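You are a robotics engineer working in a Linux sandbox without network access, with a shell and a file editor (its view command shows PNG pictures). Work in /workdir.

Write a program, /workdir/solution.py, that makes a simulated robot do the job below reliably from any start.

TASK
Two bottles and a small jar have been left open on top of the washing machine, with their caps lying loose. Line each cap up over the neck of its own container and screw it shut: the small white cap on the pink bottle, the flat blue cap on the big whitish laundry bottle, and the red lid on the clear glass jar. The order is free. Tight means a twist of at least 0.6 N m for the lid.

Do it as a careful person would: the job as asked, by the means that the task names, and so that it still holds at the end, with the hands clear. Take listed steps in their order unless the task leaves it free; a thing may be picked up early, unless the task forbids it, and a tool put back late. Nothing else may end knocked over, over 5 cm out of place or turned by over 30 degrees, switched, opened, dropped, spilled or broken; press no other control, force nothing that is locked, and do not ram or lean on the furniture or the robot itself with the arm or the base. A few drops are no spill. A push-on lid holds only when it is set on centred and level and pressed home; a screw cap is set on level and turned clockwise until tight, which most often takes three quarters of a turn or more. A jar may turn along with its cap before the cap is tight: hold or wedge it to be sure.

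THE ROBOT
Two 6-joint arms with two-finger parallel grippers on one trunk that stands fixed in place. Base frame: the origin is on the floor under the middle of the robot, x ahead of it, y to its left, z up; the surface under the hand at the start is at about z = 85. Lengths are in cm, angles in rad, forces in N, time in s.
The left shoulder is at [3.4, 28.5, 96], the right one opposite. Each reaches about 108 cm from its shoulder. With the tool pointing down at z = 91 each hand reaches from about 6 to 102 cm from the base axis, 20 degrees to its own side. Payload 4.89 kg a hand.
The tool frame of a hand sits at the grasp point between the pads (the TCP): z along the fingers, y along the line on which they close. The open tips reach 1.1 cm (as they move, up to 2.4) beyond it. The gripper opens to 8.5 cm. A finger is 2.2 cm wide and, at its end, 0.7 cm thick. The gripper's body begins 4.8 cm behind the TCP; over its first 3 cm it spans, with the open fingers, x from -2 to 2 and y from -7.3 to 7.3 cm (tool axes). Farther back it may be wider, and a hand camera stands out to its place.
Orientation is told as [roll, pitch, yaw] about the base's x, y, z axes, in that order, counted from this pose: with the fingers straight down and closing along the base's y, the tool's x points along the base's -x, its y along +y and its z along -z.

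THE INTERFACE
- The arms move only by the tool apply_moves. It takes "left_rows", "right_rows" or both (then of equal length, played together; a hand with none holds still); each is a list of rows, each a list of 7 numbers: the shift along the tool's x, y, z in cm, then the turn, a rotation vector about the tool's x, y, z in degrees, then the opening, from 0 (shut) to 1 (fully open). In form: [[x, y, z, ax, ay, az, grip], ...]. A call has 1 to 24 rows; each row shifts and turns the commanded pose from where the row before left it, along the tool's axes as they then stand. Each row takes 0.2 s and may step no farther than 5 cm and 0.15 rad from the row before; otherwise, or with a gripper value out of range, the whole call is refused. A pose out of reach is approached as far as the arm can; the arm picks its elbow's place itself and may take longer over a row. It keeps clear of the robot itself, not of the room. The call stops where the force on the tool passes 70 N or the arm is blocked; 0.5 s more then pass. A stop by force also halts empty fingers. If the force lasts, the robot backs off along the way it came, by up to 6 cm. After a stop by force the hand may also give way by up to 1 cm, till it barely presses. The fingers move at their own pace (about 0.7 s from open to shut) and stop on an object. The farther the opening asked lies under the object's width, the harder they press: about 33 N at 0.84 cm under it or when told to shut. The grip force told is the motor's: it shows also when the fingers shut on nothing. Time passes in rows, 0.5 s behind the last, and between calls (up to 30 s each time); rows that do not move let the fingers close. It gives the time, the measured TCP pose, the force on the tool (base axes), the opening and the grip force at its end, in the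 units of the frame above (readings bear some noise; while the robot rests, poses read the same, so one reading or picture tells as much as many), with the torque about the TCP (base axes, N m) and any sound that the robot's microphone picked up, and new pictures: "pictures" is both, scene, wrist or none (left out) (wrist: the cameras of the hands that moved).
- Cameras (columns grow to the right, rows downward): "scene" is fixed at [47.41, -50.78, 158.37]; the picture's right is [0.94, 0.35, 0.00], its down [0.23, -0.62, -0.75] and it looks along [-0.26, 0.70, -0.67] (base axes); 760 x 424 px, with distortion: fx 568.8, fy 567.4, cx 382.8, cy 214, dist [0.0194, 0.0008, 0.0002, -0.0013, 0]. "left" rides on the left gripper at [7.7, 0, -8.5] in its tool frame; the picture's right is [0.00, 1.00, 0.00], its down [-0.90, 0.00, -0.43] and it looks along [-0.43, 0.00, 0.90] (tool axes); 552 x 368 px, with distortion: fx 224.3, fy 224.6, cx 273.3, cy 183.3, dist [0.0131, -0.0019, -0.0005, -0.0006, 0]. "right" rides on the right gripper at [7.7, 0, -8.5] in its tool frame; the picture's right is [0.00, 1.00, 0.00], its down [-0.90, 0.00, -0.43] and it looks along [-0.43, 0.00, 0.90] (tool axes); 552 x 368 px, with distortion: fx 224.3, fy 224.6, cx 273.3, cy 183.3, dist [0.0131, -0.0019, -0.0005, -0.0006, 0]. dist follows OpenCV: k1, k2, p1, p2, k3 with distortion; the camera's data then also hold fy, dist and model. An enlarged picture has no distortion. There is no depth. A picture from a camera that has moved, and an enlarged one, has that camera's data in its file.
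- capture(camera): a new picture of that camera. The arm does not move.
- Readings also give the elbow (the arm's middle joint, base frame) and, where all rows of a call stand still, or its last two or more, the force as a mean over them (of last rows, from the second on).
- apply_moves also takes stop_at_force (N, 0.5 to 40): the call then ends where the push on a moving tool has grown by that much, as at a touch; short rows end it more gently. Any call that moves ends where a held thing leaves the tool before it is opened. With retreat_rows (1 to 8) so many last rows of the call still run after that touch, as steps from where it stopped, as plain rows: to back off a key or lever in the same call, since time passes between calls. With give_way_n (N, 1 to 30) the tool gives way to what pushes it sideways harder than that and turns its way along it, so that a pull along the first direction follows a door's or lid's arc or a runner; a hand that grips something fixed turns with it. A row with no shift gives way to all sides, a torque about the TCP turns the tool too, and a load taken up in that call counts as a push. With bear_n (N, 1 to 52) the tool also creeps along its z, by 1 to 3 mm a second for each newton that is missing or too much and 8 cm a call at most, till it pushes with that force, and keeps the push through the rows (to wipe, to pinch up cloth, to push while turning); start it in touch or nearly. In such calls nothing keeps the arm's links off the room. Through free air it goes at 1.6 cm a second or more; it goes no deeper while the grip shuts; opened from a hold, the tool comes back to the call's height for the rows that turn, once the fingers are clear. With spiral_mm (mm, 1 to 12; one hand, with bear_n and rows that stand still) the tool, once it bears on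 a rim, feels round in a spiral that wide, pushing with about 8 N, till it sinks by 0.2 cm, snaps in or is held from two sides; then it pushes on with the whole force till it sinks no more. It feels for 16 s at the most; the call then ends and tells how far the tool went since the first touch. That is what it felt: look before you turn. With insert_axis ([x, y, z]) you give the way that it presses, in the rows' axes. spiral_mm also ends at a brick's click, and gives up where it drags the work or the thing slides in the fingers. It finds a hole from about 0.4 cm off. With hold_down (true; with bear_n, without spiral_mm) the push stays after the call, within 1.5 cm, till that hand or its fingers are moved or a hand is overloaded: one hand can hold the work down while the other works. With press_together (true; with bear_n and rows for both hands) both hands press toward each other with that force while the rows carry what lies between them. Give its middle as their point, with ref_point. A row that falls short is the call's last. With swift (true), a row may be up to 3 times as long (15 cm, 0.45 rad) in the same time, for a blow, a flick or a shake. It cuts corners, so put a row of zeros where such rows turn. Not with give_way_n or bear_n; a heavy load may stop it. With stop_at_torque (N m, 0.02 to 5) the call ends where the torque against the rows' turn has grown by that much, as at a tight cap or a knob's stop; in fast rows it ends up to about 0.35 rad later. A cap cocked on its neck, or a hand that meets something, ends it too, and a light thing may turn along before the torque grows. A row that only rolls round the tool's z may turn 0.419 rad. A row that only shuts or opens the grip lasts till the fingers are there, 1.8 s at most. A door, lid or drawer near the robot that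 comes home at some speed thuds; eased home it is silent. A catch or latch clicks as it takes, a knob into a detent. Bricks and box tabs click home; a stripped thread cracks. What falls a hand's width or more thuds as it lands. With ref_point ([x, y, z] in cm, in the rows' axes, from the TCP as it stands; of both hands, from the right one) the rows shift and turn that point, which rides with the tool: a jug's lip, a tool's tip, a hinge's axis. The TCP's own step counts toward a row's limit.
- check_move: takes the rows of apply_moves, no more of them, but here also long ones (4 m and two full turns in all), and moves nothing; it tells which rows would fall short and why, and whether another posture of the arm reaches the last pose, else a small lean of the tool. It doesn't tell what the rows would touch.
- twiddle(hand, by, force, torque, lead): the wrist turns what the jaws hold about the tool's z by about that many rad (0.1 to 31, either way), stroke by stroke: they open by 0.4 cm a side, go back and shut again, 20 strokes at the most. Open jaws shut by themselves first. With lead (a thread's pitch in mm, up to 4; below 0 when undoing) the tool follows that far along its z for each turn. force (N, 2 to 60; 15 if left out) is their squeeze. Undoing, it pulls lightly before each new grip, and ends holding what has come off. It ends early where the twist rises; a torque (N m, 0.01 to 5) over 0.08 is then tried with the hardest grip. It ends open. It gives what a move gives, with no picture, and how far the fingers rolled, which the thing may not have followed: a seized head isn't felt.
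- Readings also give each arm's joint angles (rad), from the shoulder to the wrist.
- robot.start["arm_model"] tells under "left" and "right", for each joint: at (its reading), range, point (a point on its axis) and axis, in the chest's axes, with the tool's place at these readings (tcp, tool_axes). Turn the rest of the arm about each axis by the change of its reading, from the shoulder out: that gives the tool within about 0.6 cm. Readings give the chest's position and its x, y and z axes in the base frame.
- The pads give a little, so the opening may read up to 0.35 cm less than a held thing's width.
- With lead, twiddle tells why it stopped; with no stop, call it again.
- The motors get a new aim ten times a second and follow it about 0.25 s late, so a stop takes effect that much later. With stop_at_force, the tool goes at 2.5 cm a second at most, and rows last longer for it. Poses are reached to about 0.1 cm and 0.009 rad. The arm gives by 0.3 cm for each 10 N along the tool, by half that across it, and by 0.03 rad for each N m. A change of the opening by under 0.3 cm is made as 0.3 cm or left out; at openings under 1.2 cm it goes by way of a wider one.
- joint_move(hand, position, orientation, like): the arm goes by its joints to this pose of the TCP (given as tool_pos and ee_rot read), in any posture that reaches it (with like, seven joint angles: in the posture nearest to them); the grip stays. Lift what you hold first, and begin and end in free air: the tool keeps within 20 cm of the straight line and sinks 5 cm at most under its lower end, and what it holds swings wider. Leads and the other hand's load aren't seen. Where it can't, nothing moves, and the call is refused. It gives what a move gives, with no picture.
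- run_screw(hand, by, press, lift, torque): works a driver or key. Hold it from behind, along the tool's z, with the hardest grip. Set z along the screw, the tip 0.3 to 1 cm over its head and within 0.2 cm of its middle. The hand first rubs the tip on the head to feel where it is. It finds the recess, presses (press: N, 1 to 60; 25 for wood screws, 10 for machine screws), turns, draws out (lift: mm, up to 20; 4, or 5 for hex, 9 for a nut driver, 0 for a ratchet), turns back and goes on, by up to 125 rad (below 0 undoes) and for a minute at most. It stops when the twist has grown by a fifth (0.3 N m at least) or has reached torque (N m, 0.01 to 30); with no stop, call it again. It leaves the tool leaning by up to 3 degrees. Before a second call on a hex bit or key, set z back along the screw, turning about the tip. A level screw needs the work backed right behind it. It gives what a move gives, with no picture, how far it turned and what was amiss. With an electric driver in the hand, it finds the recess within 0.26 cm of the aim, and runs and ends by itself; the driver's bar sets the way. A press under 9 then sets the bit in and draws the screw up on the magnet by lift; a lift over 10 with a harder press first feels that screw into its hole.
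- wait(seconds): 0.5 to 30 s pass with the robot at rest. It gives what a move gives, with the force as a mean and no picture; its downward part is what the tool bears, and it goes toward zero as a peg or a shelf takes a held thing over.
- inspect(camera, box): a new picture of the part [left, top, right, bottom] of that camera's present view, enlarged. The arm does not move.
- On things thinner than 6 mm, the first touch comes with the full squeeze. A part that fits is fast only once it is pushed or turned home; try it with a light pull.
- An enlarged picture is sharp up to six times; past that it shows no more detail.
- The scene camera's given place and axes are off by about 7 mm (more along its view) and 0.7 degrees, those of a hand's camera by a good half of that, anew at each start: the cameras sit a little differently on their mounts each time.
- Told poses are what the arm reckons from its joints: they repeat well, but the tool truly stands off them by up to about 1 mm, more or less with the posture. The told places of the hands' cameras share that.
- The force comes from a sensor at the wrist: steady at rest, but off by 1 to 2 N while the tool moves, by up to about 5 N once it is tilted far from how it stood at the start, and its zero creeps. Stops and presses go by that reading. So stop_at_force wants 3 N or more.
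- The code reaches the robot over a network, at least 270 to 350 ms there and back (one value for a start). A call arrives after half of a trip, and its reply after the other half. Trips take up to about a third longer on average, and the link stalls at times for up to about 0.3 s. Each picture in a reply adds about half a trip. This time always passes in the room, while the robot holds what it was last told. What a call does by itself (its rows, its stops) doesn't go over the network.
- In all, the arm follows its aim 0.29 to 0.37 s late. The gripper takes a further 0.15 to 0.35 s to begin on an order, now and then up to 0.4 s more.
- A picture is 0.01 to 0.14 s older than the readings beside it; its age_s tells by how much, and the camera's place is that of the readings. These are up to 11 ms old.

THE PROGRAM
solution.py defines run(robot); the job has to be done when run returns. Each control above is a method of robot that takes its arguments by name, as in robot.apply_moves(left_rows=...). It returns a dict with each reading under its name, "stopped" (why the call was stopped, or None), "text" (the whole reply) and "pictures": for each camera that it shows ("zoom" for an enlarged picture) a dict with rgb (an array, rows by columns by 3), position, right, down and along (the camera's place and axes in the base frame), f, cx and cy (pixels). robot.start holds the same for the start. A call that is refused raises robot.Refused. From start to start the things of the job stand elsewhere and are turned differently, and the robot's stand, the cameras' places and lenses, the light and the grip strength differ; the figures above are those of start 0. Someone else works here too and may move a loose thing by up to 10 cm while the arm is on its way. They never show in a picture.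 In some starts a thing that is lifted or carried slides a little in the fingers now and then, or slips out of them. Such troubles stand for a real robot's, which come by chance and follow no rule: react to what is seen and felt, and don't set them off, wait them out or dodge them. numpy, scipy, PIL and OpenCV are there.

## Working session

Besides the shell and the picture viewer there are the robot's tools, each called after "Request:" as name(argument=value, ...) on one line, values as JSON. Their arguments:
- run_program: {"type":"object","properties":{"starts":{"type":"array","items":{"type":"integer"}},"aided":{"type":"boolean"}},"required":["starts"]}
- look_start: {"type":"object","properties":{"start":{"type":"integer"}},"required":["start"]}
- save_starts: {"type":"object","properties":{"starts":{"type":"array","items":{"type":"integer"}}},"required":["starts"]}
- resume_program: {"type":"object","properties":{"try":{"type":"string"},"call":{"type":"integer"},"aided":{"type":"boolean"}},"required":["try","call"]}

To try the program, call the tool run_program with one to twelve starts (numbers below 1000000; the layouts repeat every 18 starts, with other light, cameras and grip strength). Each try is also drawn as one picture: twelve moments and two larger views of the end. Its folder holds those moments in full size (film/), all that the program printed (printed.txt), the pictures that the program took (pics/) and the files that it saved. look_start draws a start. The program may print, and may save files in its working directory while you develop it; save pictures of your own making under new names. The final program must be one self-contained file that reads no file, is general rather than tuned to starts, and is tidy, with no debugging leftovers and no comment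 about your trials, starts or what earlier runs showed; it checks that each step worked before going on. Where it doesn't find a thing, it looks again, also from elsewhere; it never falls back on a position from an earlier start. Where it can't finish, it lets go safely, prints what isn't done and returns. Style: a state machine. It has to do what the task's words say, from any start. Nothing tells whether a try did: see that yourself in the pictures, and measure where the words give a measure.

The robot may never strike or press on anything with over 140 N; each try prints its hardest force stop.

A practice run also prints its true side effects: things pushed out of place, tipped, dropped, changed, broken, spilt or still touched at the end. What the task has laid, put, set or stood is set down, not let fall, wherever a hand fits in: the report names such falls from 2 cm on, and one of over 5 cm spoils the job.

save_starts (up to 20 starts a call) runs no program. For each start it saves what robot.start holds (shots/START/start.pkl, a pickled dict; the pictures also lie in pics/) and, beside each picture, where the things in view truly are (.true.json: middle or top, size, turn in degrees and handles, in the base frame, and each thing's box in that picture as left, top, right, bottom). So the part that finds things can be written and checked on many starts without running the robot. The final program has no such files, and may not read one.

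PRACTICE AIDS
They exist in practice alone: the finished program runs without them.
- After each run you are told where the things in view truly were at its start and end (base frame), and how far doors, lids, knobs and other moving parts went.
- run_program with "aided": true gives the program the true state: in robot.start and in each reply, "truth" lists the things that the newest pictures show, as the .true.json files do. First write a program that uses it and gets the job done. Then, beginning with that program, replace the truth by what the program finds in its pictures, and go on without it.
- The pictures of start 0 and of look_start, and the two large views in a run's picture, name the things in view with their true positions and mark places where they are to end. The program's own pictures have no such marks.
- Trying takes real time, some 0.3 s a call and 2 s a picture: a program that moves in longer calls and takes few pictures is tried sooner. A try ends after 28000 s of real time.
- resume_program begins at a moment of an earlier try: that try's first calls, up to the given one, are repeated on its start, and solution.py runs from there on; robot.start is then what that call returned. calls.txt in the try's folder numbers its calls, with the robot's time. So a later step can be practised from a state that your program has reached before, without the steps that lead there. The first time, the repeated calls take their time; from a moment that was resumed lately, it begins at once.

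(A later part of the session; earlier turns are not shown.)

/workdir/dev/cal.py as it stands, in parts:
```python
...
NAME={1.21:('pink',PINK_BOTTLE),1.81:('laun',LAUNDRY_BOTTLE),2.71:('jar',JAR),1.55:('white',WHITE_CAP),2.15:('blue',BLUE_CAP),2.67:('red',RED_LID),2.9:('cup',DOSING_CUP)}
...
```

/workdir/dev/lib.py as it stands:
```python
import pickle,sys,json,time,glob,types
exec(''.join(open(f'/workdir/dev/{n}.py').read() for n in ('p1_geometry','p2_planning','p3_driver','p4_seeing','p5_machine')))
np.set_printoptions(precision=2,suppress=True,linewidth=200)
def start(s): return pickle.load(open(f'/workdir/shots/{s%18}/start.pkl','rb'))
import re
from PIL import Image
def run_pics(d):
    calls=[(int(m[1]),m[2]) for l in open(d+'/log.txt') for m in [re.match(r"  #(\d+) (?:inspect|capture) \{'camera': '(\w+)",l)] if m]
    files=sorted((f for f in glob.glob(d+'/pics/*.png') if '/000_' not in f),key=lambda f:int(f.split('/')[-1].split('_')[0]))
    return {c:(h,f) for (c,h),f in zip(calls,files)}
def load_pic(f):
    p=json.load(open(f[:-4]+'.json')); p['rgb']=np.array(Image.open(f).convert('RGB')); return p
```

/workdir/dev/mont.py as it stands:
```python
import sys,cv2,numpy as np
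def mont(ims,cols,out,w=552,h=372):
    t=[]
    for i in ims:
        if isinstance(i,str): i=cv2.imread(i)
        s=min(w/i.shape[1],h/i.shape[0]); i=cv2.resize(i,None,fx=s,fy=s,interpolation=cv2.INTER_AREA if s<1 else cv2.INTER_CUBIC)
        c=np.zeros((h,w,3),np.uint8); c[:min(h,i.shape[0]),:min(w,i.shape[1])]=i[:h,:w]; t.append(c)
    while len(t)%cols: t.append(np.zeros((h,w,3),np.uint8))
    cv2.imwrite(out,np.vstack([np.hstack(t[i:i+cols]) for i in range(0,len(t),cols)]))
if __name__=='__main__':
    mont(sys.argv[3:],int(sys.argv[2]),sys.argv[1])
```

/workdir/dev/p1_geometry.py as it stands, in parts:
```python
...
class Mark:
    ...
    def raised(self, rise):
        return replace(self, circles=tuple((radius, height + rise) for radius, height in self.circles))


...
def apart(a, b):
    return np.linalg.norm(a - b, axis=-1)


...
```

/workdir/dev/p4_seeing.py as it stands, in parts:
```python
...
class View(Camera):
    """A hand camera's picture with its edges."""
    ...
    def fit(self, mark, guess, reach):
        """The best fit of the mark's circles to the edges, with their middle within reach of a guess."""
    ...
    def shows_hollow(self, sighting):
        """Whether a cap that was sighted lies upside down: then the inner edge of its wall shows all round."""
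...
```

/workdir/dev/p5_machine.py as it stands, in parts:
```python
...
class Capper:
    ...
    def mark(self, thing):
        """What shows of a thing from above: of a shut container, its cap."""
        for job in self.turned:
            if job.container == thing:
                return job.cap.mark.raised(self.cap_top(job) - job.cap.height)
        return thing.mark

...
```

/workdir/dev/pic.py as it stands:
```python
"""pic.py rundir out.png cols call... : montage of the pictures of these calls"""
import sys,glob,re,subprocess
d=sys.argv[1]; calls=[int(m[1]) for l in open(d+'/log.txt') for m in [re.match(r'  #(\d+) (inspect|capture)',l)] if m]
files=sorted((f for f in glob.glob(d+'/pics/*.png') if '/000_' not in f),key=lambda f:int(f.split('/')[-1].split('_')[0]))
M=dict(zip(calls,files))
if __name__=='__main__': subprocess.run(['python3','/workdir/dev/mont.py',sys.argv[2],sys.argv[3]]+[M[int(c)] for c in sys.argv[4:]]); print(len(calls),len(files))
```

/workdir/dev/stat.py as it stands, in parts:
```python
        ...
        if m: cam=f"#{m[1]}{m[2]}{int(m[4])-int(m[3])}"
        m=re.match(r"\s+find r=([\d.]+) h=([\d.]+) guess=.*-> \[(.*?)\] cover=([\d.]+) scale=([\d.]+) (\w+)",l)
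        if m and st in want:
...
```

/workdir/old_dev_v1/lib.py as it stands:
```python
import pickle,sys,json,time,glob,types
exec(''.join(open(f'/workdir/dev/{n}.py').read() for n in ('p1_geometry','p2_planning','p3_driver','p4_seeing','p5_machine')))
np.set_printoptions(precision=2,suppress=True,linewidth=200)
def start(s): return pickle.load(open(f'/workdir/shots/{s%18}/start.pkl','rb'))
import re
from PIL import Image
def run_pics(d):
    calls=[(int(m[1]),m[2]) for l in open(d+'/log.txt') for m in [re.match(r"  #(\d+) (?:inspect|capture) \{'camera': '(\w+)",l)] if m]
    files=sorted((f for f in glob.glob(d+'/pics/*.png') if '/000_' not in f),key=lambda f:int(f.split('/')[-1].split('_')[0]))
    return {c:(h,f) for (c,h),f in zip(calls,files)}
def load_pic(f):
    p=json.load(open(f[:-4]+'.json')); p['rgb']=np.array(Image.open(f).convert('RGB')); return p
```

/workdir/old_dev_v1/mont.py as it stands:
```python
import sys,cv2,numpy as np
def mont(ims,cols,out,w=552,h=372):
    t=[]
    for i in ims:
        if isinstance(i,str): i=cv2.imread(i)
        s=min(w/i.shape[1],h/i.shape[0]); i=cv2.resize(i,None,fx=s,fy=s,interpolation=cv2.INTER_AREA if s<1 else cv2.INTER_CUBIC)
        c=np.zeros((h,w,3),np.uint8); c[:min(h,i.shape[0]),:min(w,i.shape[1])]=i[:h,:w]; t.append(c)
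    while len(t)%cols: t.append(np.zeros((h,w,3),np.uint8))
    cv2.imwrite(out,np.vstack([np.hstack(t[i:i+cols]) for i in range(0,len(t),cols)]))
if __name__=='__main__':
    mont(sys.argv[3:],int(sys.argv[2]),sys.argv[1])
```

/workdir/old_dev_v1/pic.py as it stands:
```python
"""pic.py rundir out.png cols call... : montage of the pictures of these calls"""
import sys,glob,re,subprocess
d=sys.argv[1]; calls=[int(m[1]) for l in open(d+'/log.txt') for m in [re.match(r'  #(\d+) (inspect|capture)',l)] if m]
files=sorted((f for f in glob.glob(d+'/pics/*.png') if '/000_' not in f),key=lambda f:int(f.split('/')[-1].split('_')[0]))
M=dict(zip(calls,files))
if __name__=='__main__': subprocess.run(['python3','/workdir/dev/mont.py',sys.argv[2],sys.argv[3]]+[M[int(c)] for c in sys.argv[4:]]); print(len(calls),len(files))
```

Request:
run_program(starts=[14,7,30,26,28,33], aided=true)

```text
start 14: the program ran to its end; ended at 621 s after 338 calls; force stops 0; side effects: none; picture: runs/023_start14/film.png
truly, at the start (base frame, cm): polish remover bottle middle [54.4, 31.5, 92.4], turned 40.0 degrees; laundry liquid bottle middle [59.5, -3.5, 94.9], turned 148.0 degrees; blend jar middle [55.7, 20.8, 88.0], turned -33.0 degrees; fabric rinse bottle middle [67.4, 35.8, 141.2], turned -91.0 degrees; hand towel middle [61.5, 63.3, 115.2], its own corners [[51.1, 62.0, 103.3], [72.0, 61.3, 104.3], [70.9, 65.2, 103.7], [50.6, 63.9, 104.8]], 8% lying open; stain soak bottle middle [66.7, -17.8, 139.7], turned -82.0 degrees; wash powder box middle [67.9, -0.6, 140.5], turned -89.0 degrees; wash powder box middle [67.9, 17.9, 140.5], turned -89.0 degrees; lid middle [47.8, 23.0, 85.8], turned -90.0 degrees; stain soak bottle middle [66.9, -27.8, 139.7],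 turned -85.0 degrees; lid middle [46.8, -5.0, 85.6], turned -90.0 degrees; lid middle [47.8, 8.0, 85.8], turned -90.0 degrees; washing machine soap drawer middle [33.7, 35.5, 77.0], slid to 0.0 (shut 0.0, open 20.0)
truly, at the end (base frame, cm): polish remover bottle middle [54.2, 31.5, 92.4], turned 41.0 degrees; laundry liquid bottle middle [59.4, -3.5, 94.9], turned 149.0 degrees; blend jar middle [55.6, 20.8, 88.0], turned -39.0 degrees; fabric rinse bottle middle [67.4, 35.8, 141.2], turned -91.0 degrees; wash powder box middle [67.9, 17.9, 140.5], turned -89.0 degrees; lid middle [54.2, 31.5, 99.3], turned 40.0 degrees; stain soak bottle middle [66.9, -27.8, 139.7], turned -85.0 degrees; stain soak bottle middle [66.7, -17.8, 139.7], turned -82.0 degrees; lid middle [59.4, -3.5, 104.4], turned -110.0 degrees; lid middle [55.6, 20.8, 90.7], turned -7.0 degrees; wash powder box middle [67.9, -0.6, 140.5], turned -89.0 degrees; used towel middle [49.1, -44.1, 85.3], its own corners [[32.2, -29.7, 85.3], [34.6, -59.8, 85.4], [65.0, -58.0, 85.3], [62.5, -27.8, 85.4]], 100% lying open; hand towel middle [61.5, 63.3, 115.2], its own corners [[51.1, 62.0, 103.3], [72.0, 61.3, 104.3], [70.9, 65.2, 103.7], [50.6, 63.9, 104.8]], 8% lying open
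truly, parts that move: washing machine soap drawer slides from 0 (shut) to 200 (open) mm: 0 at the start, 0 to 0 on the way, 0 at the end; washing machine program dial turns from 0 (shut) to 315 (open) degrees: 0 at the start, 0 to 0 on the way, 0 at the end; tumble dryer water tank slides from 0 (shut) to 200 (open) mm: 0 at the start, 0 to 0 on the way, 0 at the end
end t=621 calls=338 [259, 272, 272]

start 7: the program ran to its end; ended at 724 s after 404 calls; force stops 0; side effects: none; picture: runs/023_start7/film.png
truly, at the start (base frame, cm): polish remover bottle middle [47.2, 21.7, 92.4], turned -100.0 degrees; laundry liquid bottle middle [53.1, -1.7, 94.9], turned -73.0 degrees; blend jar middle [63.7, 18.6, 88.0], turned -84.0 degrees; fabric rinse bottle middle [67.4, 25.8, 141.2], turned -91.0 degrees; fabric rinse bottle middle [67.3, 36.6, 141.2], turned -91.0 degrees; hand towel middle [61.5, 53.3, 115.2], its own corners [[51.1, 52.0, 103.3], [72.0, 51.3, 104.3], [70.9, 55.2, 103.7], [50.6, 53.9, 104.8]], 8% lying open; fabric rinse bottle middle [67.5, 47.5, 141.2], turned -92.0 degrees; wash powder box middle [67.9, -10.6, 140.5], turned -89.0 degrees; wash powder box middle [67.9, 7.9, 140.5], turned -89.0 degrees; stain soak bottle middle [66.7, -27.8, 139.7], turned -82.0 degrees; lid middle [38.0, 16.3, 85.8], turned -90.0 degrees; lid middle [37.0, -11.7, 85.6], turned -90.0 degrees; lid middle [38.0, 1.3, 85.8], turned -90.0 degrees; stain soak bottle middle [66.9, -37.8, 139.7], turned -85.0 degrees
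truly, at the end (base frame, cm): polish remover bottle middle [47.1, 21.7, 92.4], turned -106.0 degrees; laundry liquid bottle middle [53.2, -1.6, 94.9], turned -75.0 degrees; blend jar middle [63.7, 18.8, 88.0], turned -84.0 degrees; lid middle [47.1, 21.7, 99.3], turned 33.0 degrees; fabric rinse bottle middle [67.4, 25.8, 141.2], turned -91.0 degrees; fabric rinse bottle middle [67.3, 36.6, 141.2], turned -91.0 degrees; stain soak bottle middle [66.7, -27.8, 139.7], turned -82.0 degrees; wash powder box middle [67.9, 7.9, 140.5], turned -89.0 degrees; stain soak bottle middle [66.9, -37.8, 139.7], turned -85.0 degrees; fabric rinse bottle middle [67.5, 47.5, 141.2], turned -92.0 degrees; hand towel middle [61.5, 53.3, 115.2], its own corners [[51.1, 52.0, 103.3], [72.0, 51.3, 104.3], [70.9, 55.2, 103.7], [50.6, 53.9, 104.8]], 8% lying open; lid middle [53.2, -1.6, 104.4], turned 27.0 degrees; stain soak bottle middle [66.5, -48.6, 139.7], turned -79.0 degrees; wash powder box middle [67.9, -10.6, 140.5], turned -89.0 degrees; lid middle [63.7, 18.8, 90.7], turned -1.0 degrees
truly, parts that move: washing machine program dial turns from 0 (shut) to 315 (open) degrees: 0 at the start, 0 to 0 on the way, 0 at the end; washing machine soap drawer slides from 0 (shut) to 200 (open) mm: 0 at the start, 0 to 0 on the way, 0 at the end; tumble dryer water tank slides from 0 (shut) to 200 (open) mm: 0 at the start, 0 to 0 on the way, 0 at the end
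hold: the pink bottle is not where it was
end t=720 calls=404 [260, 285, 272]

start 30: the program ran to its end; ended at 755 s after 409 calls; force stops 0; side effects: none; picture: runs/023_start30/film.png
truly, at the start (base frame, cm): polish remover bottle middle [47.0, 31.7, 92.4], turned 117.0 degrees; laundry liquid bottle middle [53.1, 4.0, 94.9], turned 179.0 degrees; blend jar middle [57.1, 19.7, 88.0], turned -94.0 degrees; hand towel middle [66.5, 63.3, 115.2], its own corners [[56.1, 62.0, 103.3], [77.0, 61.3, 104.3], [75.9, 65.2, 103.7], [55.6, 63.9, 104.8]], 8% lying open; stain soak bottle middle [71.7, -17.8, 139.7], turned -82.0 degrees; lid middle [33.9, -5.0, 85.6], turned -90.0 degrees; wash powder box middle [72.9, 17.9, 140.5], turned -89.0 degrees; wash powder box middle [72.9, -0.6, 140.5], turned -89.0 degrees; lid middle [34.9, 8.0, 85.8], turned -90.0 degrees; lid middle [34.9, 23.0, 85.8], turned -90.0 degrees
truly, at the end (base frame, cm): polish remover bottle middle [47.1, 31.6, 92.4], turned 117.0 degrees; laundry liquid bottle middle [53.1, 4.0, 94.9], turned 177.0 degrees; blend jar middle [62.3, 13.2, 88.0], turned -98.0 degrees; lid middle [47.1, 31.6, 99.4], turned -83.0 degrees; lid middle [53.1, 4.0, 104.4], turned 10.0 degrees; wash powder box middle [72.9, 17.9, 140.5], turned -89.0 degrees; stain soak bottle middle [71.7, -17.8, 139.7], turned -82.0 degrees; used towel middle [54.1, -44.1, 85.3], its own corners [[37.2, -29.7, 85.3], [39.6, -59.8, 85.4], [70.0, -58.0, 85.3], [67.5, -27.8, 85.4]], 100% lying open; wash powder box middle [72.9, -0.6, 140.5], turned -89.0 degrees
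truly, parts that move: washing machine program dial turns from 0 (shut) to 315 (open) degrees: 0 at the start, 0 to 0 on the way, 0 at the end; washing machine soap drawer slides from 0 (shut) to 200 (open) mm: 0 at the start, 0 to 0 on the way, 0 at the end; washing machine door turns from 0 (shut) to 130 (open) degrees: 0 at the start, 0 to 0 on the way, 0 at the end; washing machine start button slides from 0 (shut) to 2 (open) mm: -0 at the start, -0 to -0 on the way, -0 at the end; tumble dryer water tank slides from 0 (shut) to 200 (open) mm: 0 at the start, 0 to 0 on the way, 0 at the end; washing machine power button slides from 0 (shut) to 2 (open) mm: -0 at the start, -0 to -0 on the way, -0 at the end
fetch: the white cap is not where it was
fetch: the white cap is not where it was
hold: the jar is not where it was
end t=750 calls=409 [260, 282, 273]

start 26: the program ran to its end; ended at 917 s after 523 calls; force stops 0; side effects: none; picture: runs/023_start26/film.png
truly, at the start (base frame, cm): polish remover bottle middle [63.3, 7.7, 92.4], turned -76.0 degrees; laundry liquid bottle middle [53.6, -5.5, 94.9], turned 33.0 degrees; blend jar middle [65.0, -1.1, 88.0], turned 75.0 degrees; wash powder box middle [67.9, -10.6, 140.5], turned -89.0 degrees; hand towel middle [61.5, 53.3, 115.2], its own corners [[51.1, 52.0, 103.3], [72.0, 51.3, 104.3], [70.9, 55.2, 103.7], [50.6, 53.9, 104.8]], 8% lying open; wash powder box middle [67.9, 7.9, 140.5], turned -89.0 degrees; lid middle [42.6, 13.0, 85.8], turned -90.0 degrees; lid middle [41.6, -15.0, 85.6], turned -90.0 degrees; dosing cup middle [70.0, -13.0, 88.0], turned -90.0 degrees; washing machine plug middle [83.8, -17.0, 97.0], turned -90.0 degrees; lid middle [42.6, -2.0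, 85.8], turned -90.0 degrees
truly, at the end (base frame, cm): polish remover bottle middle [63.0, 7.6, 92.4], turned -76.0 degrees; laundry liquid bottle middle [52.9, -4.9, 94.9], turned 33.0 degrees; blend jar middle [61.5, -6.1, 88.0], turned 76.0 degrees; fabric rinse bottle middle [67.4, 25.8, 141.2], turned -91.0 degrees; lid middle [52.9, -4.9, 104.4], turned -47.0 degrees; wash powder box middle [67.9, 7.9, 140.5], turned -89.0 degrees; hand towel middle [61.5, 53.3, 115.2], its own corners [[51.1, 52.0, 103.3], [72.0, 51.3, 104.3], [70.9, 55.2, 103.7], [50.6, 53.9, 104.8]], 8% lying open; lid middle [63.0, 7.6, 99.3], turned 0.0 degrees; wash powder box middle [67.9, -10.6, 140.5], turned -89.0 degrees
truly, parts that move: washing machine power button slides from 0 (shut) to 2 (open) mm: -0 at the start, -0 to -0 on the way, -0 at the end; washing machine start button slides from 0 (shut) to 2 (open) mm: -0 at the start, -0 to -0 on the way, -0 at the end; tumble dryer water tank slides from 0 (shut) to 200 (open) mm: 0 at the start, 0 to 0 on the way, 0 at the end; washing machine soap drawer slides from 0 (shut) to 200 (open) mm: 0 at the start, 0 to 0 on the way, 0 at the end; washing machine program dial turns from 0 (shut) to 315 (open) degrees: 0 at the start, 0 to 0 on the way, 0 at the end; tumble dryer program dial turns from 0 (shut) to 315 (open) degrees: 0 at the start, 0 to 0 on the way, 0 at the end
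hold: the jar is not where it was
end t=913 calls=523 [260, 272, 272]

start 28: the program ran to its end; ended at 746 s after 448 calls; force stops 0; side effects: none; picture: runs/023_start28/film.png
truly, at the start (base frame, cm): polish remover bottle middle [64.8, 20.1, 92.4], turned -20.0 degrees; laundry liquid bottle middle [59.2, -10.9, 94.9], turned 30.0 degrees; blend jar middle [61.5, 11.1, 88.0], turned -171.0 degrees; wash powder box middle [67.9, -5.6, 140.5], turned -89.0 degrees; lid middle [40.8, -10.0, 85.6], turned -90.0 degrees; lid middle [41.8, 3.0, 85.8], turned -90.0 degrees; hand towel middle [61.5, 58.3, 115.2], its own corners [[51.1, 57.0, 103.3], [72.0, 56.3, 104.3], [70.9, 60.2, 103.7], [50.6, 58.9, 104.8]], 8% lying open; lid middle [41.8, 18.0, 85.8], turned -90.0 degrees
truly, at the end (base frame, cm): polish remover bottle middle [64.5, 20.3, 92.4], turned -23.0 degrees; laundry liquid bottle middle [59.2, -11.0, 94.9], turned 31.0 degrees; blend jar middle [70.3, 7.0, 88.0], turned -177.0 degrees; fabric rinse bottle middle [67.4, 30.8, 141.2], turned -91.0 degrees; wash powder box middle [67.9, 12.9, 140.5], turned -89.0 degrees; fabric rinse bottle middle [67.3, 41.6, 141.2], turned -91.0 degrees; lid middle [59.2, -11.0, 104.4], turned 13.0 degrees; lid middle [64.5, 20.3, 99.4], turned 0.0 degrees; hand towel middle [61.5, 58.3, 115.2], its own corners [[51.1, 57.0, 103.3], [72.0, 56.3, 104.3], [70.9, 60.2, 103.7], [50.6, 58.9, 104.8]], 8% lying open; used towel middle [49.1, -49.1, 85.3], its own corners [[32.2, -34.7, 85.3], [34.6, -64.8, 85.4], [65.0, -63.0, 85.3], [62.5, -32.8, 85.4]], 100% lying open; wash powder box middle [67.9, -5.6, 140.5], turned -89.0 degrees
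truly, parts that move: tumble dryer water tank slides from 0 (shut) to 200 (open) mm: 0 at the start, 0 to 0 on the way, 0 at the end; washing machine start button slides from 0 (shut) to 2 (open) mm: -0 at the start, -0 to -0 on the way, -0 at the end; washing machine power button slides from 0 (shut) to 2 (open) mm: -0 at the start, -0 to -0 on the way, -0 at the end; washing machine program dial turns from 0 (shut) to 315 (open) degrees: 0 at the start, 0 to 0 on the way, 0 at the end; washing machine soap drawer slides from 0 (shut) to 200 (open) mm: 0 at the start, 0 to 0 on the way, 0 at the end; tumble dryer program dial turns from 0 (shut) to 315 (open) degrees: 0 at the start, 0 to 0 on the way, 0 at the end
hold: the jar is not where it was
end t=745 calls=448 [259, 283, 273]

start 33: the program ran to its end; ended at 473 s after 262 calls; force stops 0; side effects: none; picture: runs/023_start33/film.png
truly, at the start (base frame, cm): polish remover bottle middle [42.9, 29.7, 92.4], turned 135.0 degrees; laundry liquid bottle middle [52.1, -8.7, 94.9], turned 24.0 degrees; blend jar middle [46.6, 7.6, 88.0], turned -11.0 degrees; wash powder box middle [67.9, 17.9, 140.5], turned -89.0 degrees; wash powder box middle [67.9, -0.6, 140.5], turned -89.0 degrees; hand towel middle [61.5, 63.3, 115.2], its own corners [[51.1, 62.0, 103.3], [72.0, 61.3, 104.3], [70.9, 65.2, 103.7], [50.6, 63.9, 104.8]], 8% lying open; lid middle [38.0, 17.9, 85.8], turned -90.0 degrees; lid middle [37.0, -10.1, 85.6], turned -90.0 degrees; lid middle [38.0, 2.9, 85.8], turned -90.0 degrees
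truly, at the end (base frame, cm): polish remover bottle middle [42.7, 29.6, 92.4], turned 127.0 degrees; laundry liquid bottle middle [52.0, -8.6, 94.9], turned 21.0 degrees; blend jar middle [46.6, 7.7, 88.0], turned -16.0 degrees; lid middle [42.7, 29.6, 99.3], turned -9.0 degrees; wash powder box middle [67.9, 17.9, 140.5], turned -89.0 degrees; lid middle [52.0, -8.6, 104.4], turned 72.0 degrees; wash powder box middle [67.9, -0.6, 140.5], turned -89.0 degrees; used towel middle [49.1, -44.1, 85.3], its own corners [[32.2, -29.7, 85.3], [34.6, -59.8, 85.4], [65.0, -58.0, 85.3], [62.5, -27.8, 85.4]], 100% lying open; lid middle [46.6, 7.7, 90.7], turned -5.0 degrees
truly, parts that move: washing machine program dial turns from 0 (shut) to 315 (open) degrees: 0 at the start, 0 to 0 on the way, 0 at the end; washing machine soap drawer slides from 0 (shut) to 200 (open) mm: 0 at the start, 0 to 0 on the way, 0 at the end; tumble dryer water tank slides from 0 (shut) to 200 (open) mm: 0 at the start, 0 to 0 on the way, 0 at the end; tumble dryer program dial turns from 0 (shut) to 315 (open) degrees: 0 at the start, 0 to 0 on the way, 0 at the end
end t=468 calls=262 [260, 280, 274]
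```

```bash
cd /workdir; grep -c "leant\|hardest press" runs/023*/log.txt; for d in runs/023*; do echo "== $d"; grep -E "cap [a-z]+ |shift |!!|spiral" $d/log.txt | cut -c1-140; grep -E "edge|^FEEL|^SET_ON" $d/log.txt | tr '\n' ' ' | sed 's/  */ /g; s/edge //g'; echo; done; python3 dev/stat.py HOLD,FETCH,LINE_UP runs/023_start30 runs/023_start7 runs/023_start26
```

```text
runs/023_start14/log.txt:0
runs/023_start26/log.txt:0
runs/023_start28/log.txt:0
runs/023_start30/log.txt:0
runs/023_start33/log.txt:0
runs/023_start7/log.txt:0
== runs/023_start14
  t=69 #64 cap laund r az0 dip30 [59.5 -3.6]->[53.4  1.5] [135, -195] cpu=2
  #100 t=148.3 l n=3 {'bear_n': 10, 'spiral_mm': 6} p=[53.43, 1.53, 106.25] yaw=-112 F=[1.0, -0.7, 1.1] T=[0.02, 0.01, 0.01] w=4.29 STOP sto
  t=233 #141 cap pink  l az15 dip30 [54.4 31.5]->[46.9 28.7] [218, -112] cpu=2
  #176 t=311.4 r n=3 {'bear_n': 10, 'spiral_mm': 6} p=[47.04, 28.72, 101.3] yaw=97 F=[0.5, 0.3, 1.1] T=[0.01, 0.02, 0.0] w=3.14 STOP stopped
  t=393 #217 shift jar l az38 dip65 [55.6 20.8]->[48.  14.4] [] cpu=2
  t=434 #241 cap jar l az-68 dip24u [47.9 14.4]->[47.9 14.4] [142, 82] cpu=1
  t=583 #316 shift jar l az38 dip65 [47.8 14.2]->[55.6 20.8] [] cpu=0
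FEEL_RIM 0.07 SET_ON 0.02 0.95 FEEL_RIM 0.04 SET_ON 0.00 0.95 FEEL_RIM 0.25 FEEL_RIM 0.00 SET_ON 0.60 0.60 
== runs/023_start26
  t=63 #65 cap laund r az68 dip20 [53.5 -5.6]->[50.5 -5.6] [128, -202] cpu=3
  #105 t=146.4 l n=3 {'bear_n': 10, 'spiral_mm': 6} p=[50.58, -5.49, 106.34] yaw=-97 F=[2.3, 0.6, 1.8] T=[-0.13, 0.4, -0.04] w=4.31 STOP sto
  t=217 #143 cap pink  l az-45 dip30 [63.1  7.6]->[49.1  7.6] [202, -128] cpu=1
  t=353 #212 shift pink  r az-60 dip30 [62.9  7.7]->[46.  13.9] [] cpu=1
  t=435 #257 shift laund r az-8 dip30 [53.6 -5.7]->[47.1 -3.3] [] cpu=8
  t=491 #291 shift laund l az-30 dip30 [47.  -3.3]->[37.6  0.1] [] cpu=7
  t=572 #332 shift jar r az82 dip65u [64.9 -1.3]->[51.7 -6.1] [] cpu=5
  !! Mishap('the jar is not where it was')
  t=642 #375 cap jar l az-112 dip24u [61.4 -6.2]->[53.   0.9] [98, 38] cpu=1
  #400 t=697.5 r n=3 {'bear_n': 10, 'spiral_mm': 6} p=[52.89, 1.05, 92.64] yaw=68 F=[0.2, 0.0, 1.3] T=[0.04, 0.1, -0.01] w=5.36 STOP stopped
  t=804 #460 shift pink  l az-15 dip30 [46.  13.9]->[63.1  7.6] [] cpu=0
  t=862 #494 shift laund l az-30 dip30 [37.6  0.2]->[52.8 -4.9] [] cpu=0
FEEL_RIM -0.01 SET_ON 0.00 0.96 FEEL_RIM 0.01 SET_ON 0.95 0.95 FEEL_RIM -0.03 SET_ON 0.06 0.68 
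== runs/023_start28
  t=65 #63 cap laund r az0 dip20 [ 59.1 -11. ]->[50.7 -3.9] [135, -195] cpu=2
  t=195 #131 cap pink  l az-38 dip40 [64.6 20.1]->[46.6 20.1] [172, 112] cpu=1
  #166 t=276.0 r n=3 {'bear_n': 10, 'spiral_mm': 6} p=[46.9, 19.89, 101.42] yaw=142 F=[0.4, 1.0, 0.2] T=[-0.05, 0.06, 0.03] w=3.12 STOP stop
  t=397 #235 shift jar l az22 dip65 [61.4 11. ]->[43.4 11. ] [] cpu=2
  !! Mishap('the jar is not where it was')
  t=448 #276 shift jar l az52 dip65u [70.3  6.9]->[47.3  6.9] [] cpu=1
  t=516 #318 cap jar l az-105 dip24u [47.3  6.9]->[47.3  6.9] [105, 45] cpu=2
  t=675 #405 shift jar l az52 dip65u [47.1  6.7]->[70.3  6.9] [] cpu=1
FEEL_RIM -0.01 SET_ON 0.95 0.95 FEEL_RIM -0.00 SET_ON 0.00 0.95 FEEL_RIM 0.00 SET_ON 0.65 0.65 
== runs/023_start30
  t=70 #65 cap laund r az8 dip20 [53.1  4.1]->[53.1  4.1] [142, -188] cpu=5
  t=186 #125 cap pink  l az-45 dip30 [46.9 31.8]->[46.9 31.8] [218, -112] cpu=2
  !! Mishap('the white cap is not where it was')
  t=248 #159 cap pink  l az-45 dip30 [47.  31.8]->[47.  31.8] [218, -112] cpu=2
  !! Mishap('the white cap is not where it was')
  t=308 #192 cap pink  l az-45 dip30 [47.1 31.8]->[47.1 31.8] [218, -112] cpu=2
  #219 t=379.8 r n=3 {'bear_n': 10, 'spiral_mm': 6} p=[47.17, 31.6, 101.49] yaw=-30 F=[0.1, 0.5, 0.8] T=[0.03, -0.01, 0.0] w=3.17 STOP stopp
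  t=451 #258 cap jar l az-135 dip24u [57.1 19.8]->[54.3 18.8] [75, 15] cpu=2
  !! Mishap('the jar is not where it was')
  t=509 #287 shift jar l az-128 dip41 [62.4 13.3]->[54.7 19.8] [] cpu=4
  t=556 #315 cap jar l az-142 dip24u [54.6 19.7]->[54.6 19.7] [68, 8] cpu=1
  t=694 #382 shift jar l az-128 dip41 [54.4 19.7]->[62.4 13.3] [] cpu=0
FEEL_RIM -0.00 SET_ON 0.97 0.97 FEEL_RIM 0.00 SET_ON 0.00 0.96 FEEL_RIM 0.00 SET_ON 0.62 0.62 
== runs/023_start33
  t=67 #64 cap laund l az-128 dip10 [52.  -8.8]->[51.5 -5.8] [188, -142] cpu=1
  t=209 #133 cap pink  l az22 dip30 [42.9 29.7]->[42.9 29.7] [218, -112] cpu=3
  t=331 #192 cap jar l az-150 dip24u [46.5  7.5]->[46.5  7.5] [60, 0] cpu=2
FEEL_RIM 0.01 SET_ON 0.95 0.95 FEEL_RIM 0.02 SET_ON 0.94 0.94 FEEL_RIM 0.00 SET_ON 0.65 0.65 
== runs/023_start7
  t=66 #68 cap laund l az-128 dip10u [53.1 -1.6]->[50.3 -0.6] [195, -135] cpu=3
  t=207 #141 cap pink  l az0 dip30 [47.2 21.8]->[47.2 21.8] [210, -120] cpu=2
  #172 t=281.6 r n=3 {'bear_n': 10, 'spiral_mm': 6} p=[47.32, 21.93, 101.45] yaw=82 F=[-0.5, 0.8, 2.3] T=[0.09, -0.03, 0.02] w=3.13 STOP sto
  t=345 #206 shift pink  l az68 dip40 [47.1 21.8]->[43.6 27.9] [] cpu=9
  t=403 #235 shift jar l az52 dip65u [63.6 18.7]->[46.7 12.6] [] cpu=8
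  t=456 #262 cap jar l az-150 dip24u [46.4 12.5]->[46.4 12.5] [60, 0] cpu=1
  t=592 #332 shift jar l az52 dip65 [46.3 12.7]->[63.6 18.7] [] cpu=0
  t=634 #356 shift pink  l az68 dip40 [43.5 27.9]->[47.1 21.8] [] cpu=0
  !! Mishap('the pink bottle is not where it was')
  t=670 #377 shift pink  l az68 dip40 [43.5 27.8]->[47.1 21.8] [] cpu=0
FEEL_RIM -0.01 SET_ON 0.98 0.98 FEEL_RIM -0.02 SET_ON 0.04 0.95 FEEL_RIM -0.02 SET_ON 0.67 0.67 
runs/023_start30 
 HOLD #68l62 laun e(+0.00,+0.09) c0.99 s0.986 | 
 FETCH #75l141 blue e(-0.17,+0.06) c0.97 s1.003 | 
 LINE_ #83l207 blue e(-0.19,+0.06) c0.86 s1.005 | #83l207 laun e(-0.13,+0.14) c0.94 s0.981 | 
 HOLD #134r117 pink e(-0.03,+0.12) c0.95 s0.988 | 
 FETCH #140r142 white e(-0.09,+0.16) c0.52 s1.012 NO | !! Mishap('the white cap is not where it was') 
 HOLD #166r117 pink e(+0.00,+0.09) c0.98 s0.989 | 
 FETCH #172r142 white e(-0.06,+0.15) c0.54 s1.014 NO | !! Mishap('the white cap is not where it was') 
 HOLD #200r117 pink e(+0.09,+0.13) c0.95 s0.990 | 
 FETCH #206r142 white e(-0.05,+0.17) c0.55 s1.018 | 
 LINE_ #213r176 white e(-0.10,+0.15) c0.82 s1.000 | #213r176 pink e(-0.05,+0.24) c0.88 s0.996 | 
 HOLD #262l119 jar e(-6.66,+5.46) c0.12 s0.985 NO | #265r116 jar e(-3.87,+5.03) c0.06 s1.001 NO | #267r83 jar e(-4.24,+5.34) c0.01 s0.995 NO | !! Mishap('the jar is not where it was') 
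 HOLD #293r83 jar e(+0.00,+0.24) c1.00 s1.002 | 
 HOLD #318l120 jar e(-0.17,-0.11) c1.00 s1.003 | 
 FETCH #324r142 red e(-0.04,+0.12) c0.95 s0.990 | 
 LINE_ #332r196 red e(-0.15,+0.09) c0.96 s0.989 | #332r196 jar e(-0.10,+0.21) c0.98 s1.002 | 
 HOLD #388r116 red e(+0.05,+0.12) c1.00 s1.003 |
runs/023_start7 
 HOLD #73r120 laun e(+0.01,+0.14) c0.96 s1.011 | 
 FETCH #88r147 blue e(-0.02,+0.15) c0.97 s1.007 | 
 LINE_ #95r200 blue e(-0.04,+0.13) c0.80 s1.011 | #95r200 laun e(-0.01,+0.15) c0.85 s1.014 | 
 HOLD #152r119 pink e(-0.02,+0.16) c0.96 s1.020 | 
 FETCH #159r146 white e(-0.05,+0.10) c0.78 s1.012 | 
 LINE_ #166r184 white e(+0.01,-0.01) c0.68 s1.001 | #166r184 pink e(+0.02,+0.14) c0.96 s1.010 | 
 HOLD #212r62 white e(+0.03,+0.11) c0.97 s1.017 | 
 HOLD #242l125 jar e(+0.01,+0.10) c1.00 s0.981 | 
 HOLD #267l121 jar e(-0.04,+0.04) c0.98 s1.000 | 
 FETCH #274r148 red e(-0.03,+0.11) c0.97 s0.998 | 
 LINE_ #280r200 red e(-0.12,+0.12) c0.88 s0.994 | #280r200 jar e(-0.17,+0.12) c1.00 s1.000 | 
 HOLD #338l126 red e(-0.16,+0.01) c0.91 s0.999 | 
 HOLD #363r62 white e(+0.09,+0.01) c0.97 s1.020 NO | !! Mishap('the pink bottle is not where it was') 
 HOLD #383r62 white e(+0.08,+0.05) c0.98 s1.020 |
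runs/023_start26 
 HOLD #72l114 laun e(-0.03,-0.06) c0.86 s1.007 | 
 FETCH #91l139 blue e(-0.05,-0.04) c1.00 s1.001 | 
 LINE_ #99l203 blue e(-0.03,-0.03) c0.90 s1.004 | #99l203 laun e(+0.01,-0.02) c0.93 s0.998 | 
 HOLD #149r116 pink e(+0.13,-0.23) c1.00 s0.976 | 
 FETCH #163r141 white e(+0.09,-0.28) c0.82 s1.024 | 
 LINE_ #171r157 white e(+0.06,-0.27) c0.63 s1.019 | #171r157 pink e(+0.02,-0.24) c1.00 s0.979 | 
 HOLD #217l62 white e(+1.10,-0.39) c0.27 s0.988 NO | #221l62 white e(-0.16,-0.17) c0.88 s1.002 | 
 HOLD #266l114 blue e(-0.05,+0.00) c1.00 s1.002 | 
 HOLD #300r116 blue e(+0.15,-0.06) c0.99 s1.017 | 
 HOLD #336r124 jar e(+4.61,+3.44) c0.07 s0.984 NO | #343l81 jar e(+3.66,+4.28) c0.12 s1.026 NO | !! Mishap('the jar is not where it was') 
 HOLD #378l118 jar e(-0.17,-0.31) c0.99 s0.996 | 
 FETCH #388r142 red e(+0.14,-0.14) c0.94 s1.003 | 
 LINE_ #394r194 red e(+0.18,-0.10) c0.99 s1.014 | #394r194 jar e(+0.07,-0.06) c0.99 s1.005 | 
 HOLD #467r116 white e(+0.02,-0.07) c0.90 s1.008 | 
 HOLD #502r62 blue e(+0.11,+0.07) c0.85 s1.023 |
```

```bash
cd /workdir && python3 dev/pic.py runs/023_start30 v/a.png 3 140 206 213 && python3 dev/pic.py runs/023_start7 v/b.png 3 363 383 166 && python3 -c "
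import cv2,numpy as np
cv2.imwrite('v/c.png',np.vstack([cv2.imread('v/a.png'),cv2.imread('v/b.png')]))"
```

```text
160 160
145 145
```

View /workdir/v/c.png

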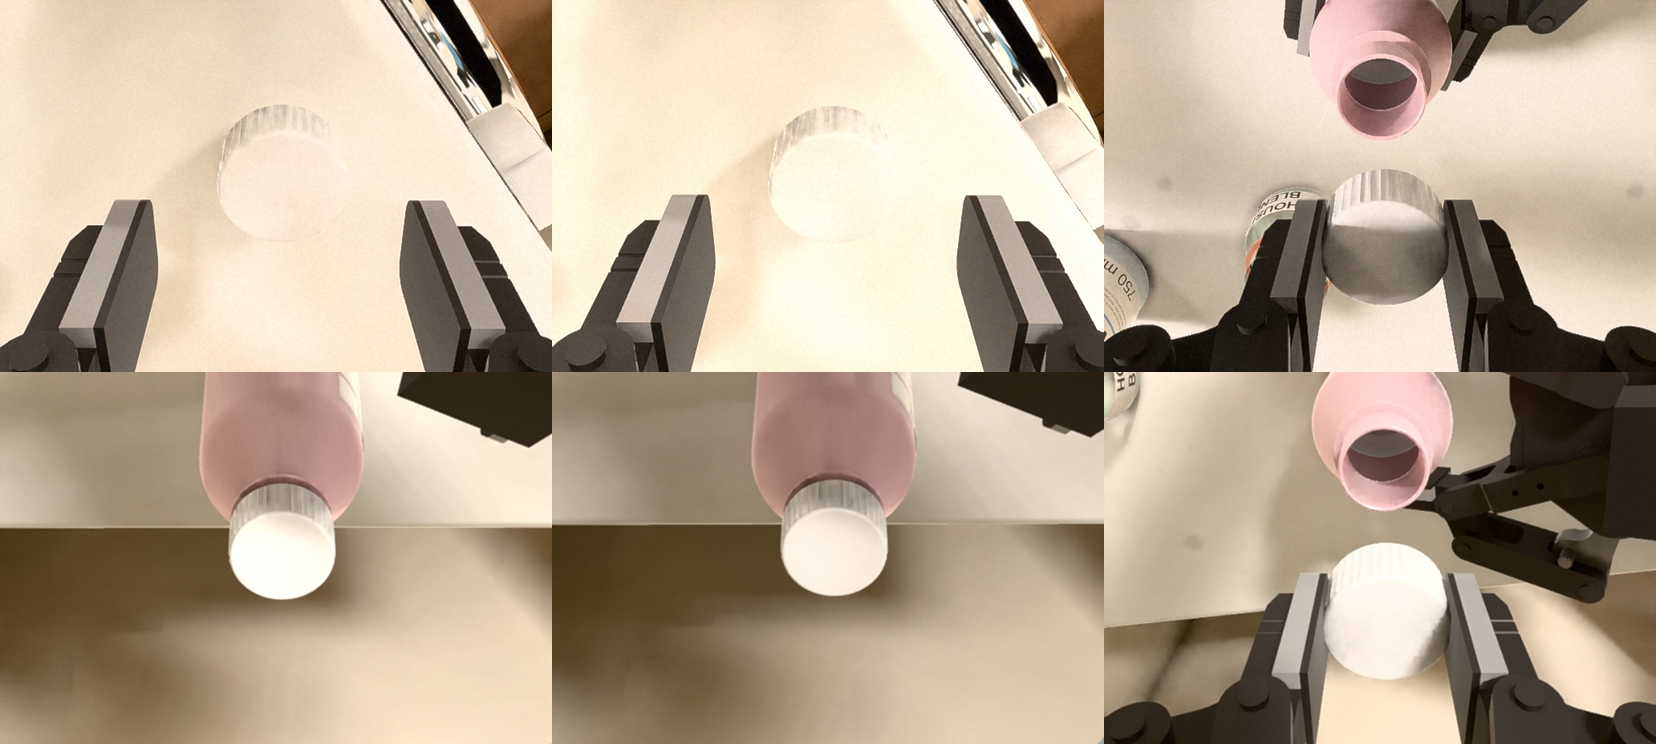

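```bash
cd /workdir && cat > /tmp/h.py <<'E'
exec(open('/workdir/dev/cal.py').read().split("def collect")[0])
def small(p,k):
    if k==1: return p
    q=dict(p); h,w=p['rgb'].shape[:2]; q['rgb']=cv2.resize(p['rgb'].astype(np.float32),None,fx=1/k,fy=1/k,interpolation=cv2.INTER_AREA)
    q['f']=p['f']/k; q['cx']=(p['cx']+.5)/k-.5; q['cy']=(p['cy']+.5)/k-.5; return q
for d in sys.argv[1:]:
    pics=run_pics(d); st=''
    for l in open(d+'/log.txt'):
        if re.match(r'^[A-Z_]+$',l.strip()) and l[0]!=' ': st=l.strip()
        m=re.match(r"\s+#(\d+) (inspect|capture)",l)
        if m: c=int(m[1])
        m=re.match(r"\s+find r=([\d.]+) h=([\d.]+) guess=\[(.*?)\] -> \[(.*?)\] cover=([\d.]+) scale=([\d.]+) (\w+)",l)
        if m and st in('FETCH','LINE_UP','SET_ON') and (m[1]=='1.55' or float(m[5])<0.8) and c in pics:
            n,t=NAME[float(m[1])]; p=load_pic(pics[c][1]); out=f"{d[5:]} {st[:4]} #{c} {n} {p['rgb'].shape[:2]}"; mk=t.mark.raised(float(m[2])-t.mark.height); ref=None
            for k in (1,2,3):
                v=View('l',small(p,k),np.zeros(6)); s=v.fit(mk,np.array(m[4].split(),float),1.5); ref=s.xy if ref is None else ref
                out+=f" | c{s.cover:.2f} s{s.scale:.3f} d{apart(s.xy,ref):.2f} {'H' if v.shows_hollow(s) else ''}"
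            print(out,flush=True)
E
export OMP_NUM_THREADS=1; python3 /tmp/h.py runs/023* > /tmp/o1 & python3 /tmp/h.py runs/017* > /tmp/o2; wait; cat /tmp/o1 /tmp/o2
```

```text
023_start14 FETC #162 white (372, 552) | c0.90 s1.073 d0.00  | c0.72 s1.035 d0.07  | c0.80 s1.086 d0.05 
023_start14 LINE #170 white (372, 552) | c0.69 s1.059 d0.00  | c0.56 s0.920 d1.35  | c0.56 s0.909 d1.37 
023_start14 LINE #258 red (372, 552) | c0.47 s1.020 d0.00  | c0.54 s1.009 d0.69  | c0.51 s1.004 d0.70 
023_start26 FETC #163 white (372, 552) | c0.94 s1.016 d0.00  | c0.77 s1.009 d0.01  | c0.56 s1.008 d0.04 
023_start26 LINE #171 white (372, 552) | c0.63 s1.062 d0.00  | c0.58 s1.031 d0.07  | c0.36 s1.035 d0.06 
023_start28 LINE #88 laun (372, 552) | c0.69 s0.979 d0.00  | c0.53 s0.958 d0.03  | c0.47 s0.960 d0.01 
023_start28 FETC #152 white (372, 552) | c0.81 s1.020 d0.00  | c0.54 s1.020 d0.06  | c0.26 s0.988 d0.06 
023_start28 LINE #160 white (372, 552) | c0.43 s0.999 d0.00  | c0.62 s1.024 d0.27  | c0.51 s1.000 d0.31 
023_start30 FETC #140 white (372, 552) | c0.51 s1.046 d0.00  | c0.59 s1.050 d0.02  | c0.49 s1.049 d0.02 
023_start30 FETC #172 white (372, 552) | c0.53 s1.048 d0.00  | c0.50 s1.049 d0.01  | c0.43 s1.056 d0.02 
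023_start30 FETC #206 white (372, 552) | c0.56 s1.053 d0.00  | c0.51 s1.056 d0.01  | c0.46 s1.061 d0.03 
023_start30 LINE #213 white (372, 552) | c0.77 s1.044 d0.00  | c0.67 s1.047 d0.01  | c0.52 s1.005 d0.09 
023_start33 LINE #86 blue (372, 552) | c0.84 s1.023 d0.00  | c0.67 s1.017 d0.01  | c0.59 s1.012 d0.02 
023_start33 FETC #146 white (372, 552) | c0.76 s1.049 d0.00  | c0.77 s1.055 d0.01  | c0.71 s1.062 d0.03 
023_start33 LINE #153 white (372, 552) | c0.79 s1.016 d0.00  | c0.68 s0.999 d0.03  | c0.49 s1.082 d0.14 
023_start33 LINE #210 red (372, 552) | c0.78 s1.037 d0.00  | c0.63 s1.035 d0.01  | c0.54 s1.037 d0.00 
023_start7 FETC #159 white (372, 552) | c0.79 s1.044 d0.00  | c0.80 s1.054 d0.05  | c0.60 s1.058 d0.06 
023_start7 LINE #166 white (372, 552) | c0.68 s1.054 d0.00  | c0.48 s0.999 d1.07  | c0.50 s0.988 d1.09 
017_start11 SET_ #85 laun (372, 552) | c0.58 s1.015 d0.00  | c0.59 s0.958 d0.98  | c0.49 s0.973 d1.01 
017_start11 FETC #234 white (372, 552) | c0.80 s0.987 d0.00  | c0.80 s0.966 d0.09  | c0.58 s0.994 d0.01 
017_start11 SET_ #241 white (372, 552) | c0.68 s0.969 d0.00  | c0.58 s0.970 d0.00  | c0.49 s0.973 d0.01 
017_start11 SET_ #263 white (372, 552) | c0.54 s0.994 d0.00  | c0.45 s0.996 d0.01  | c0.44 s1.005 d0.04 
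017_start11 FETC #302 white (372, 552) | c1.00 s0.975 d0.00  | c0.99 s0.973 d0.01  | c0.95 s0.969 d0.01 
017_start11 SET_ #312 white (372, 552) | c0.67 s0.965 d0.00  | c0.57 s0.967 d0.00  | c0.44 s0.970 d0.01 
017_start11 SET_ #432 red (372, 552) | c0.61 s0.967 d0.00  | c0.64 s0.959 d0.03  | c0.45 s0.957 d0.03 
017_start11 SET_ #452 red (372, 552) | c0.39 s0.998 d0.00  | c0.39 s0.997 d0.29  | c0.39 s1.010 d0.30 
017_start13 FETC #148 white (372, 552) | c0.81 s1.075 d0.00  | c0.79 s1.097 d0.04  | c0.54 s1.054 d0.18 
017_start13 SET_ #156 white (372, 552) | c0.59 s1.038 d0.00  | c0.74 s1.065 d0.06  | c0.61 s1.050 d0.04 
017_start14 SET_ #90 blue (372, 552) | c0.40 s1.057 d0.00  | c0.34 s1.038 d0.02  | c0.54 s1.157 d0.32 
017_start14 FETC #163 white (372, 552) | c0.53 s1.044 d0.00  | c0.46 s1.034 d0.04  | c0.34 s1.100 d0.11 
017_start14 SET_ #170 white (372, 552) | c0.78 s1.080 d0.00  | c0.52 s1.066 d0.07  | c0.42 s1.070 d0.07 
017_start16 FETC #159 white (372, 552) | c0.90 s1.049 d0.00  | c0.78 s1.043 d0.01  | c0.66 s1.038 d0.03 
017_start16 SET_ #167 white (372, 552) | c0.62 s1.059 d0.00  | c0.52 s1.028 d0.06  | c0.53 s0.898 d1.39 
017_start16 SET_ #246 red (372, 552) | c0.42 s1.028 d0.00  | c0.60 s1.034 d0.28  | c0.55 s1.024 d0.31 
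017_start6 FETC #338 white (372, 552) | c0.66 s1.000 d0.00 H | c0.61 s0.949 d0.12 H | c0.51 s0.959 d0.14 
017_start6 FETC #413 white (372, 552) | c0.66 s0.994 d0.00  | c0.63 s0.995 d0.01  | c0.61 s0.996 d0.02 
017_start6 SET_ #422 white (372, 552) | c0.64 s1.039 d0.00  | c0.52 s1.042 d0.01  | c0.42 s1.027 d0.04 
017_start7 SET_ #306 blue (372, 552) | c0.44 s1.056 d0.00  | c0.64 s1.075 d0.20  | c0.55 s1.066 d0.20 
017_start7 FETC #358 white (372, 552) | c0.61 s1.051 d0.00  | c0.59 s1.090 d0.11  | c0.32 s1.056 d0.19 
017_start7 SET_ #366 white (372, 552) | c0.87 s1.056 d0.00  | c0.61 s1.054 d0.01  | c0.52 s0.973 d1.16 
017_start9 SET_ #108 blue (372, 552) | c0.76 s1.018 d0.00  | c0.62 s1.011 d0.02  | c0.56 s1.013 d0.01 
017_start9 SET_ #196 red (372, 552) | c0.78 s0.989 d0.00  | c0.62 s0.988 d0.00  | c0.51 s0.987 d0.01 
017_start9 SET_ #196 jar (372, 552) | c0.77 s1.002 d0.00  | c0.77 s1.023 d0.04  | c0.72 s1.044 d0.06 
017_start9 FETC #341 white (372, 552) | c0.92 s1.050 d0.00  | c0.88 s1.051 d0.01  | c0.84 s1.054 d0.02 
017_start9 SET_ #348 white (372, 552) | c0.69 s1.029 d0.00  | c0.60 s1.029 d0.01  | c0.33 s1.042 d0.17 
017_start9 SET_ #370 white (372, 552) | c0.67 s1.024 d0.00  | c0.57 s0.909 d1.23  | c0.35 s0.969 d1.31 
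```

```bash
cd /workdir && cat > dev/surv.py <<'E'
"""surv.py dirs: covers of the near-truth finds in the first survey"""
import sys,re,numpy as np
NAME={1.21:'pink',1.81:'laun',2.71:'jar',1.55:'white',2.15:'blue',2.67:'red',2.9:'cup'}
for d in sys.argv[1:]:
    R=[];ns=0;P=None;look=0
    for l in open(d+'/log.txt'):
        if re.match(r'^[A-Z_]+$',l.strip()) and l[0]!=' ':
            ns+=1
            if ns>1: break
        if ' capture ' in l: look+=1
        m=re.match(r"\s+find r=([\d.]+) h=([\d.]+) guess=.*-> \[(.*?)\] cover=([\d.]+) scale=([\d.]+) (\w+)",l)
        if m: R.append((NAME[float(m[1])],np.array(m[3].split(),float),float(m[4]),m[6],look))
        if l.startswith("   {"): P=eval(l[:l.index('}')+1])
    if not P: continue
    K={'pink':'pink ','laun':'laund','jar':'jar','white':'white','blue':'blue ','red':'red l'}
    out=d[5:].ljust(12)+f' L{look}'
    for n,k in K.items():
        c=[(r[2],r[3]) for r in R if r[0]==n and k in P and np.linalg.norm(r[1]-P[k])<1.3]
        out+=f' {n[0]}:'+(','.join(f"{x*10:.0f}{'' if o=='ok' else '!'}" for x,o in c) if n in('white','jar') or any(o!='ok' for _,o in c) else f'{len(c)}x')
    out+=' false:'+','.join(r[0][0] for r in R if r[3]=='ok' and r[0] in K and (K[r[0]] not in P or np.linalg.norm(r[1]-P[K[r[0]]])>=1.3))
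    print(out)
E
python3 dev/surv.py runs/01[5-7]* runs/023*
```

```text
015_start0   L6 p:3x l:4x j:7,10,10,10,10,10 w:10,10,10,10 b:5x r:4x false:l,j,l
015_start1   L6 p:2x l:3x j:10,10,10 w:10,10,8,10,10 b:4x r:4x false:l
015_start2   L6 p:3x l:4x j:10,10,10,10 w:10,10,9,8,10 b:6x r:5x false:l,j,j
015_start3   L6 p:3x l:4x j:10,9,6,8 w:10,10,10,10,10 b:5x r:3x false:l,j
015_start4   L6 p:3x l:4x j:10,10,10,8,8 w:10,10,10,10,10 b:6x r:4x false:l
015_start5   L6 p:3x l:3x j:9,10,10,10,10,10 w:10,10,10,9,10 b:5x r:4x false:l,l
016_start0   L6 p:3x l:4x j:6,10,10,10,10,10 w:10,10,10,10 b:5x r:4x false:l,l,l
016_start1   L6 p:2x l:3x j:10,10,10,10,10 w:10,10,10,10,10 b:4x r:4x false:
016_start2   L6 p:3x l:4x j:10,10,10,10 w:10,10,9,10,10 b:6x r:5x false:l,j,j
016_start3   L6 p:3x l:4x j:10,10,6,8 w:10,10,10,10,10 b:5x r:3x false:l,j
017_start11  L6 p:3x l:3x j:5!,10,10,10,8 w:10,10,10,10 b:5x r:3x false:j,j,j,l,l
017_start13  L6 p:4x l:2x j:10,10,10,8 w:10,10,10,10 b:5x r:3x false:b,l
017_start14  L6 p:3x l:3x j:10,8,7,8 w:10,10,9,10,9,10 b:4x r:5x false:l,l
017_start16  L6 p:3x l:2x j:10,4!,10,10,7,8 w:10,10,10,10,10 b:5x r:4x false:l,l
017_start6   L6 p:3x l:4x j:6,10!,10,10,9,10 w:10,10,10,10 b:5x r:3x false:l,l
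017_start7   L6 p:3x l:4x j:10,8,7,10 w:10,10,10,10,10 b:5x r:3x false:
017_start9   L6 p:3x l:3x j:10,10,10,8,10 w:10,10,10,10 b:5x r:3x false:l,l
023_start14  L6 p:3x l:3x j:10,8,7,9 w:10,10,9,10,10,10 b:4x r:5x false:l,l
023_start26  L6 p:4x l:3x j:10,8,10,10 w:10,10,10,10,10 b:5x r:3x false:l,l
023_start28  L6 p:1x l:3x j:10,10,8 w:10,8,7,6,10 b:5x r:3x false:j,p
023_start30  L6 p:3x l:4x j:10,8,10 w:6,10,9,10 b:4x r:4x false:j,j
023_start33  L6 p:9!,10,10 l:3x j:7,10,10,10,8,8 w:10,10,7,10 b:5x r:4x false:l,l
023_start7   L6 p:3x l:4x j:10,8,7,9 w:10,10,10,10,10 b:5x r:3x false:
```

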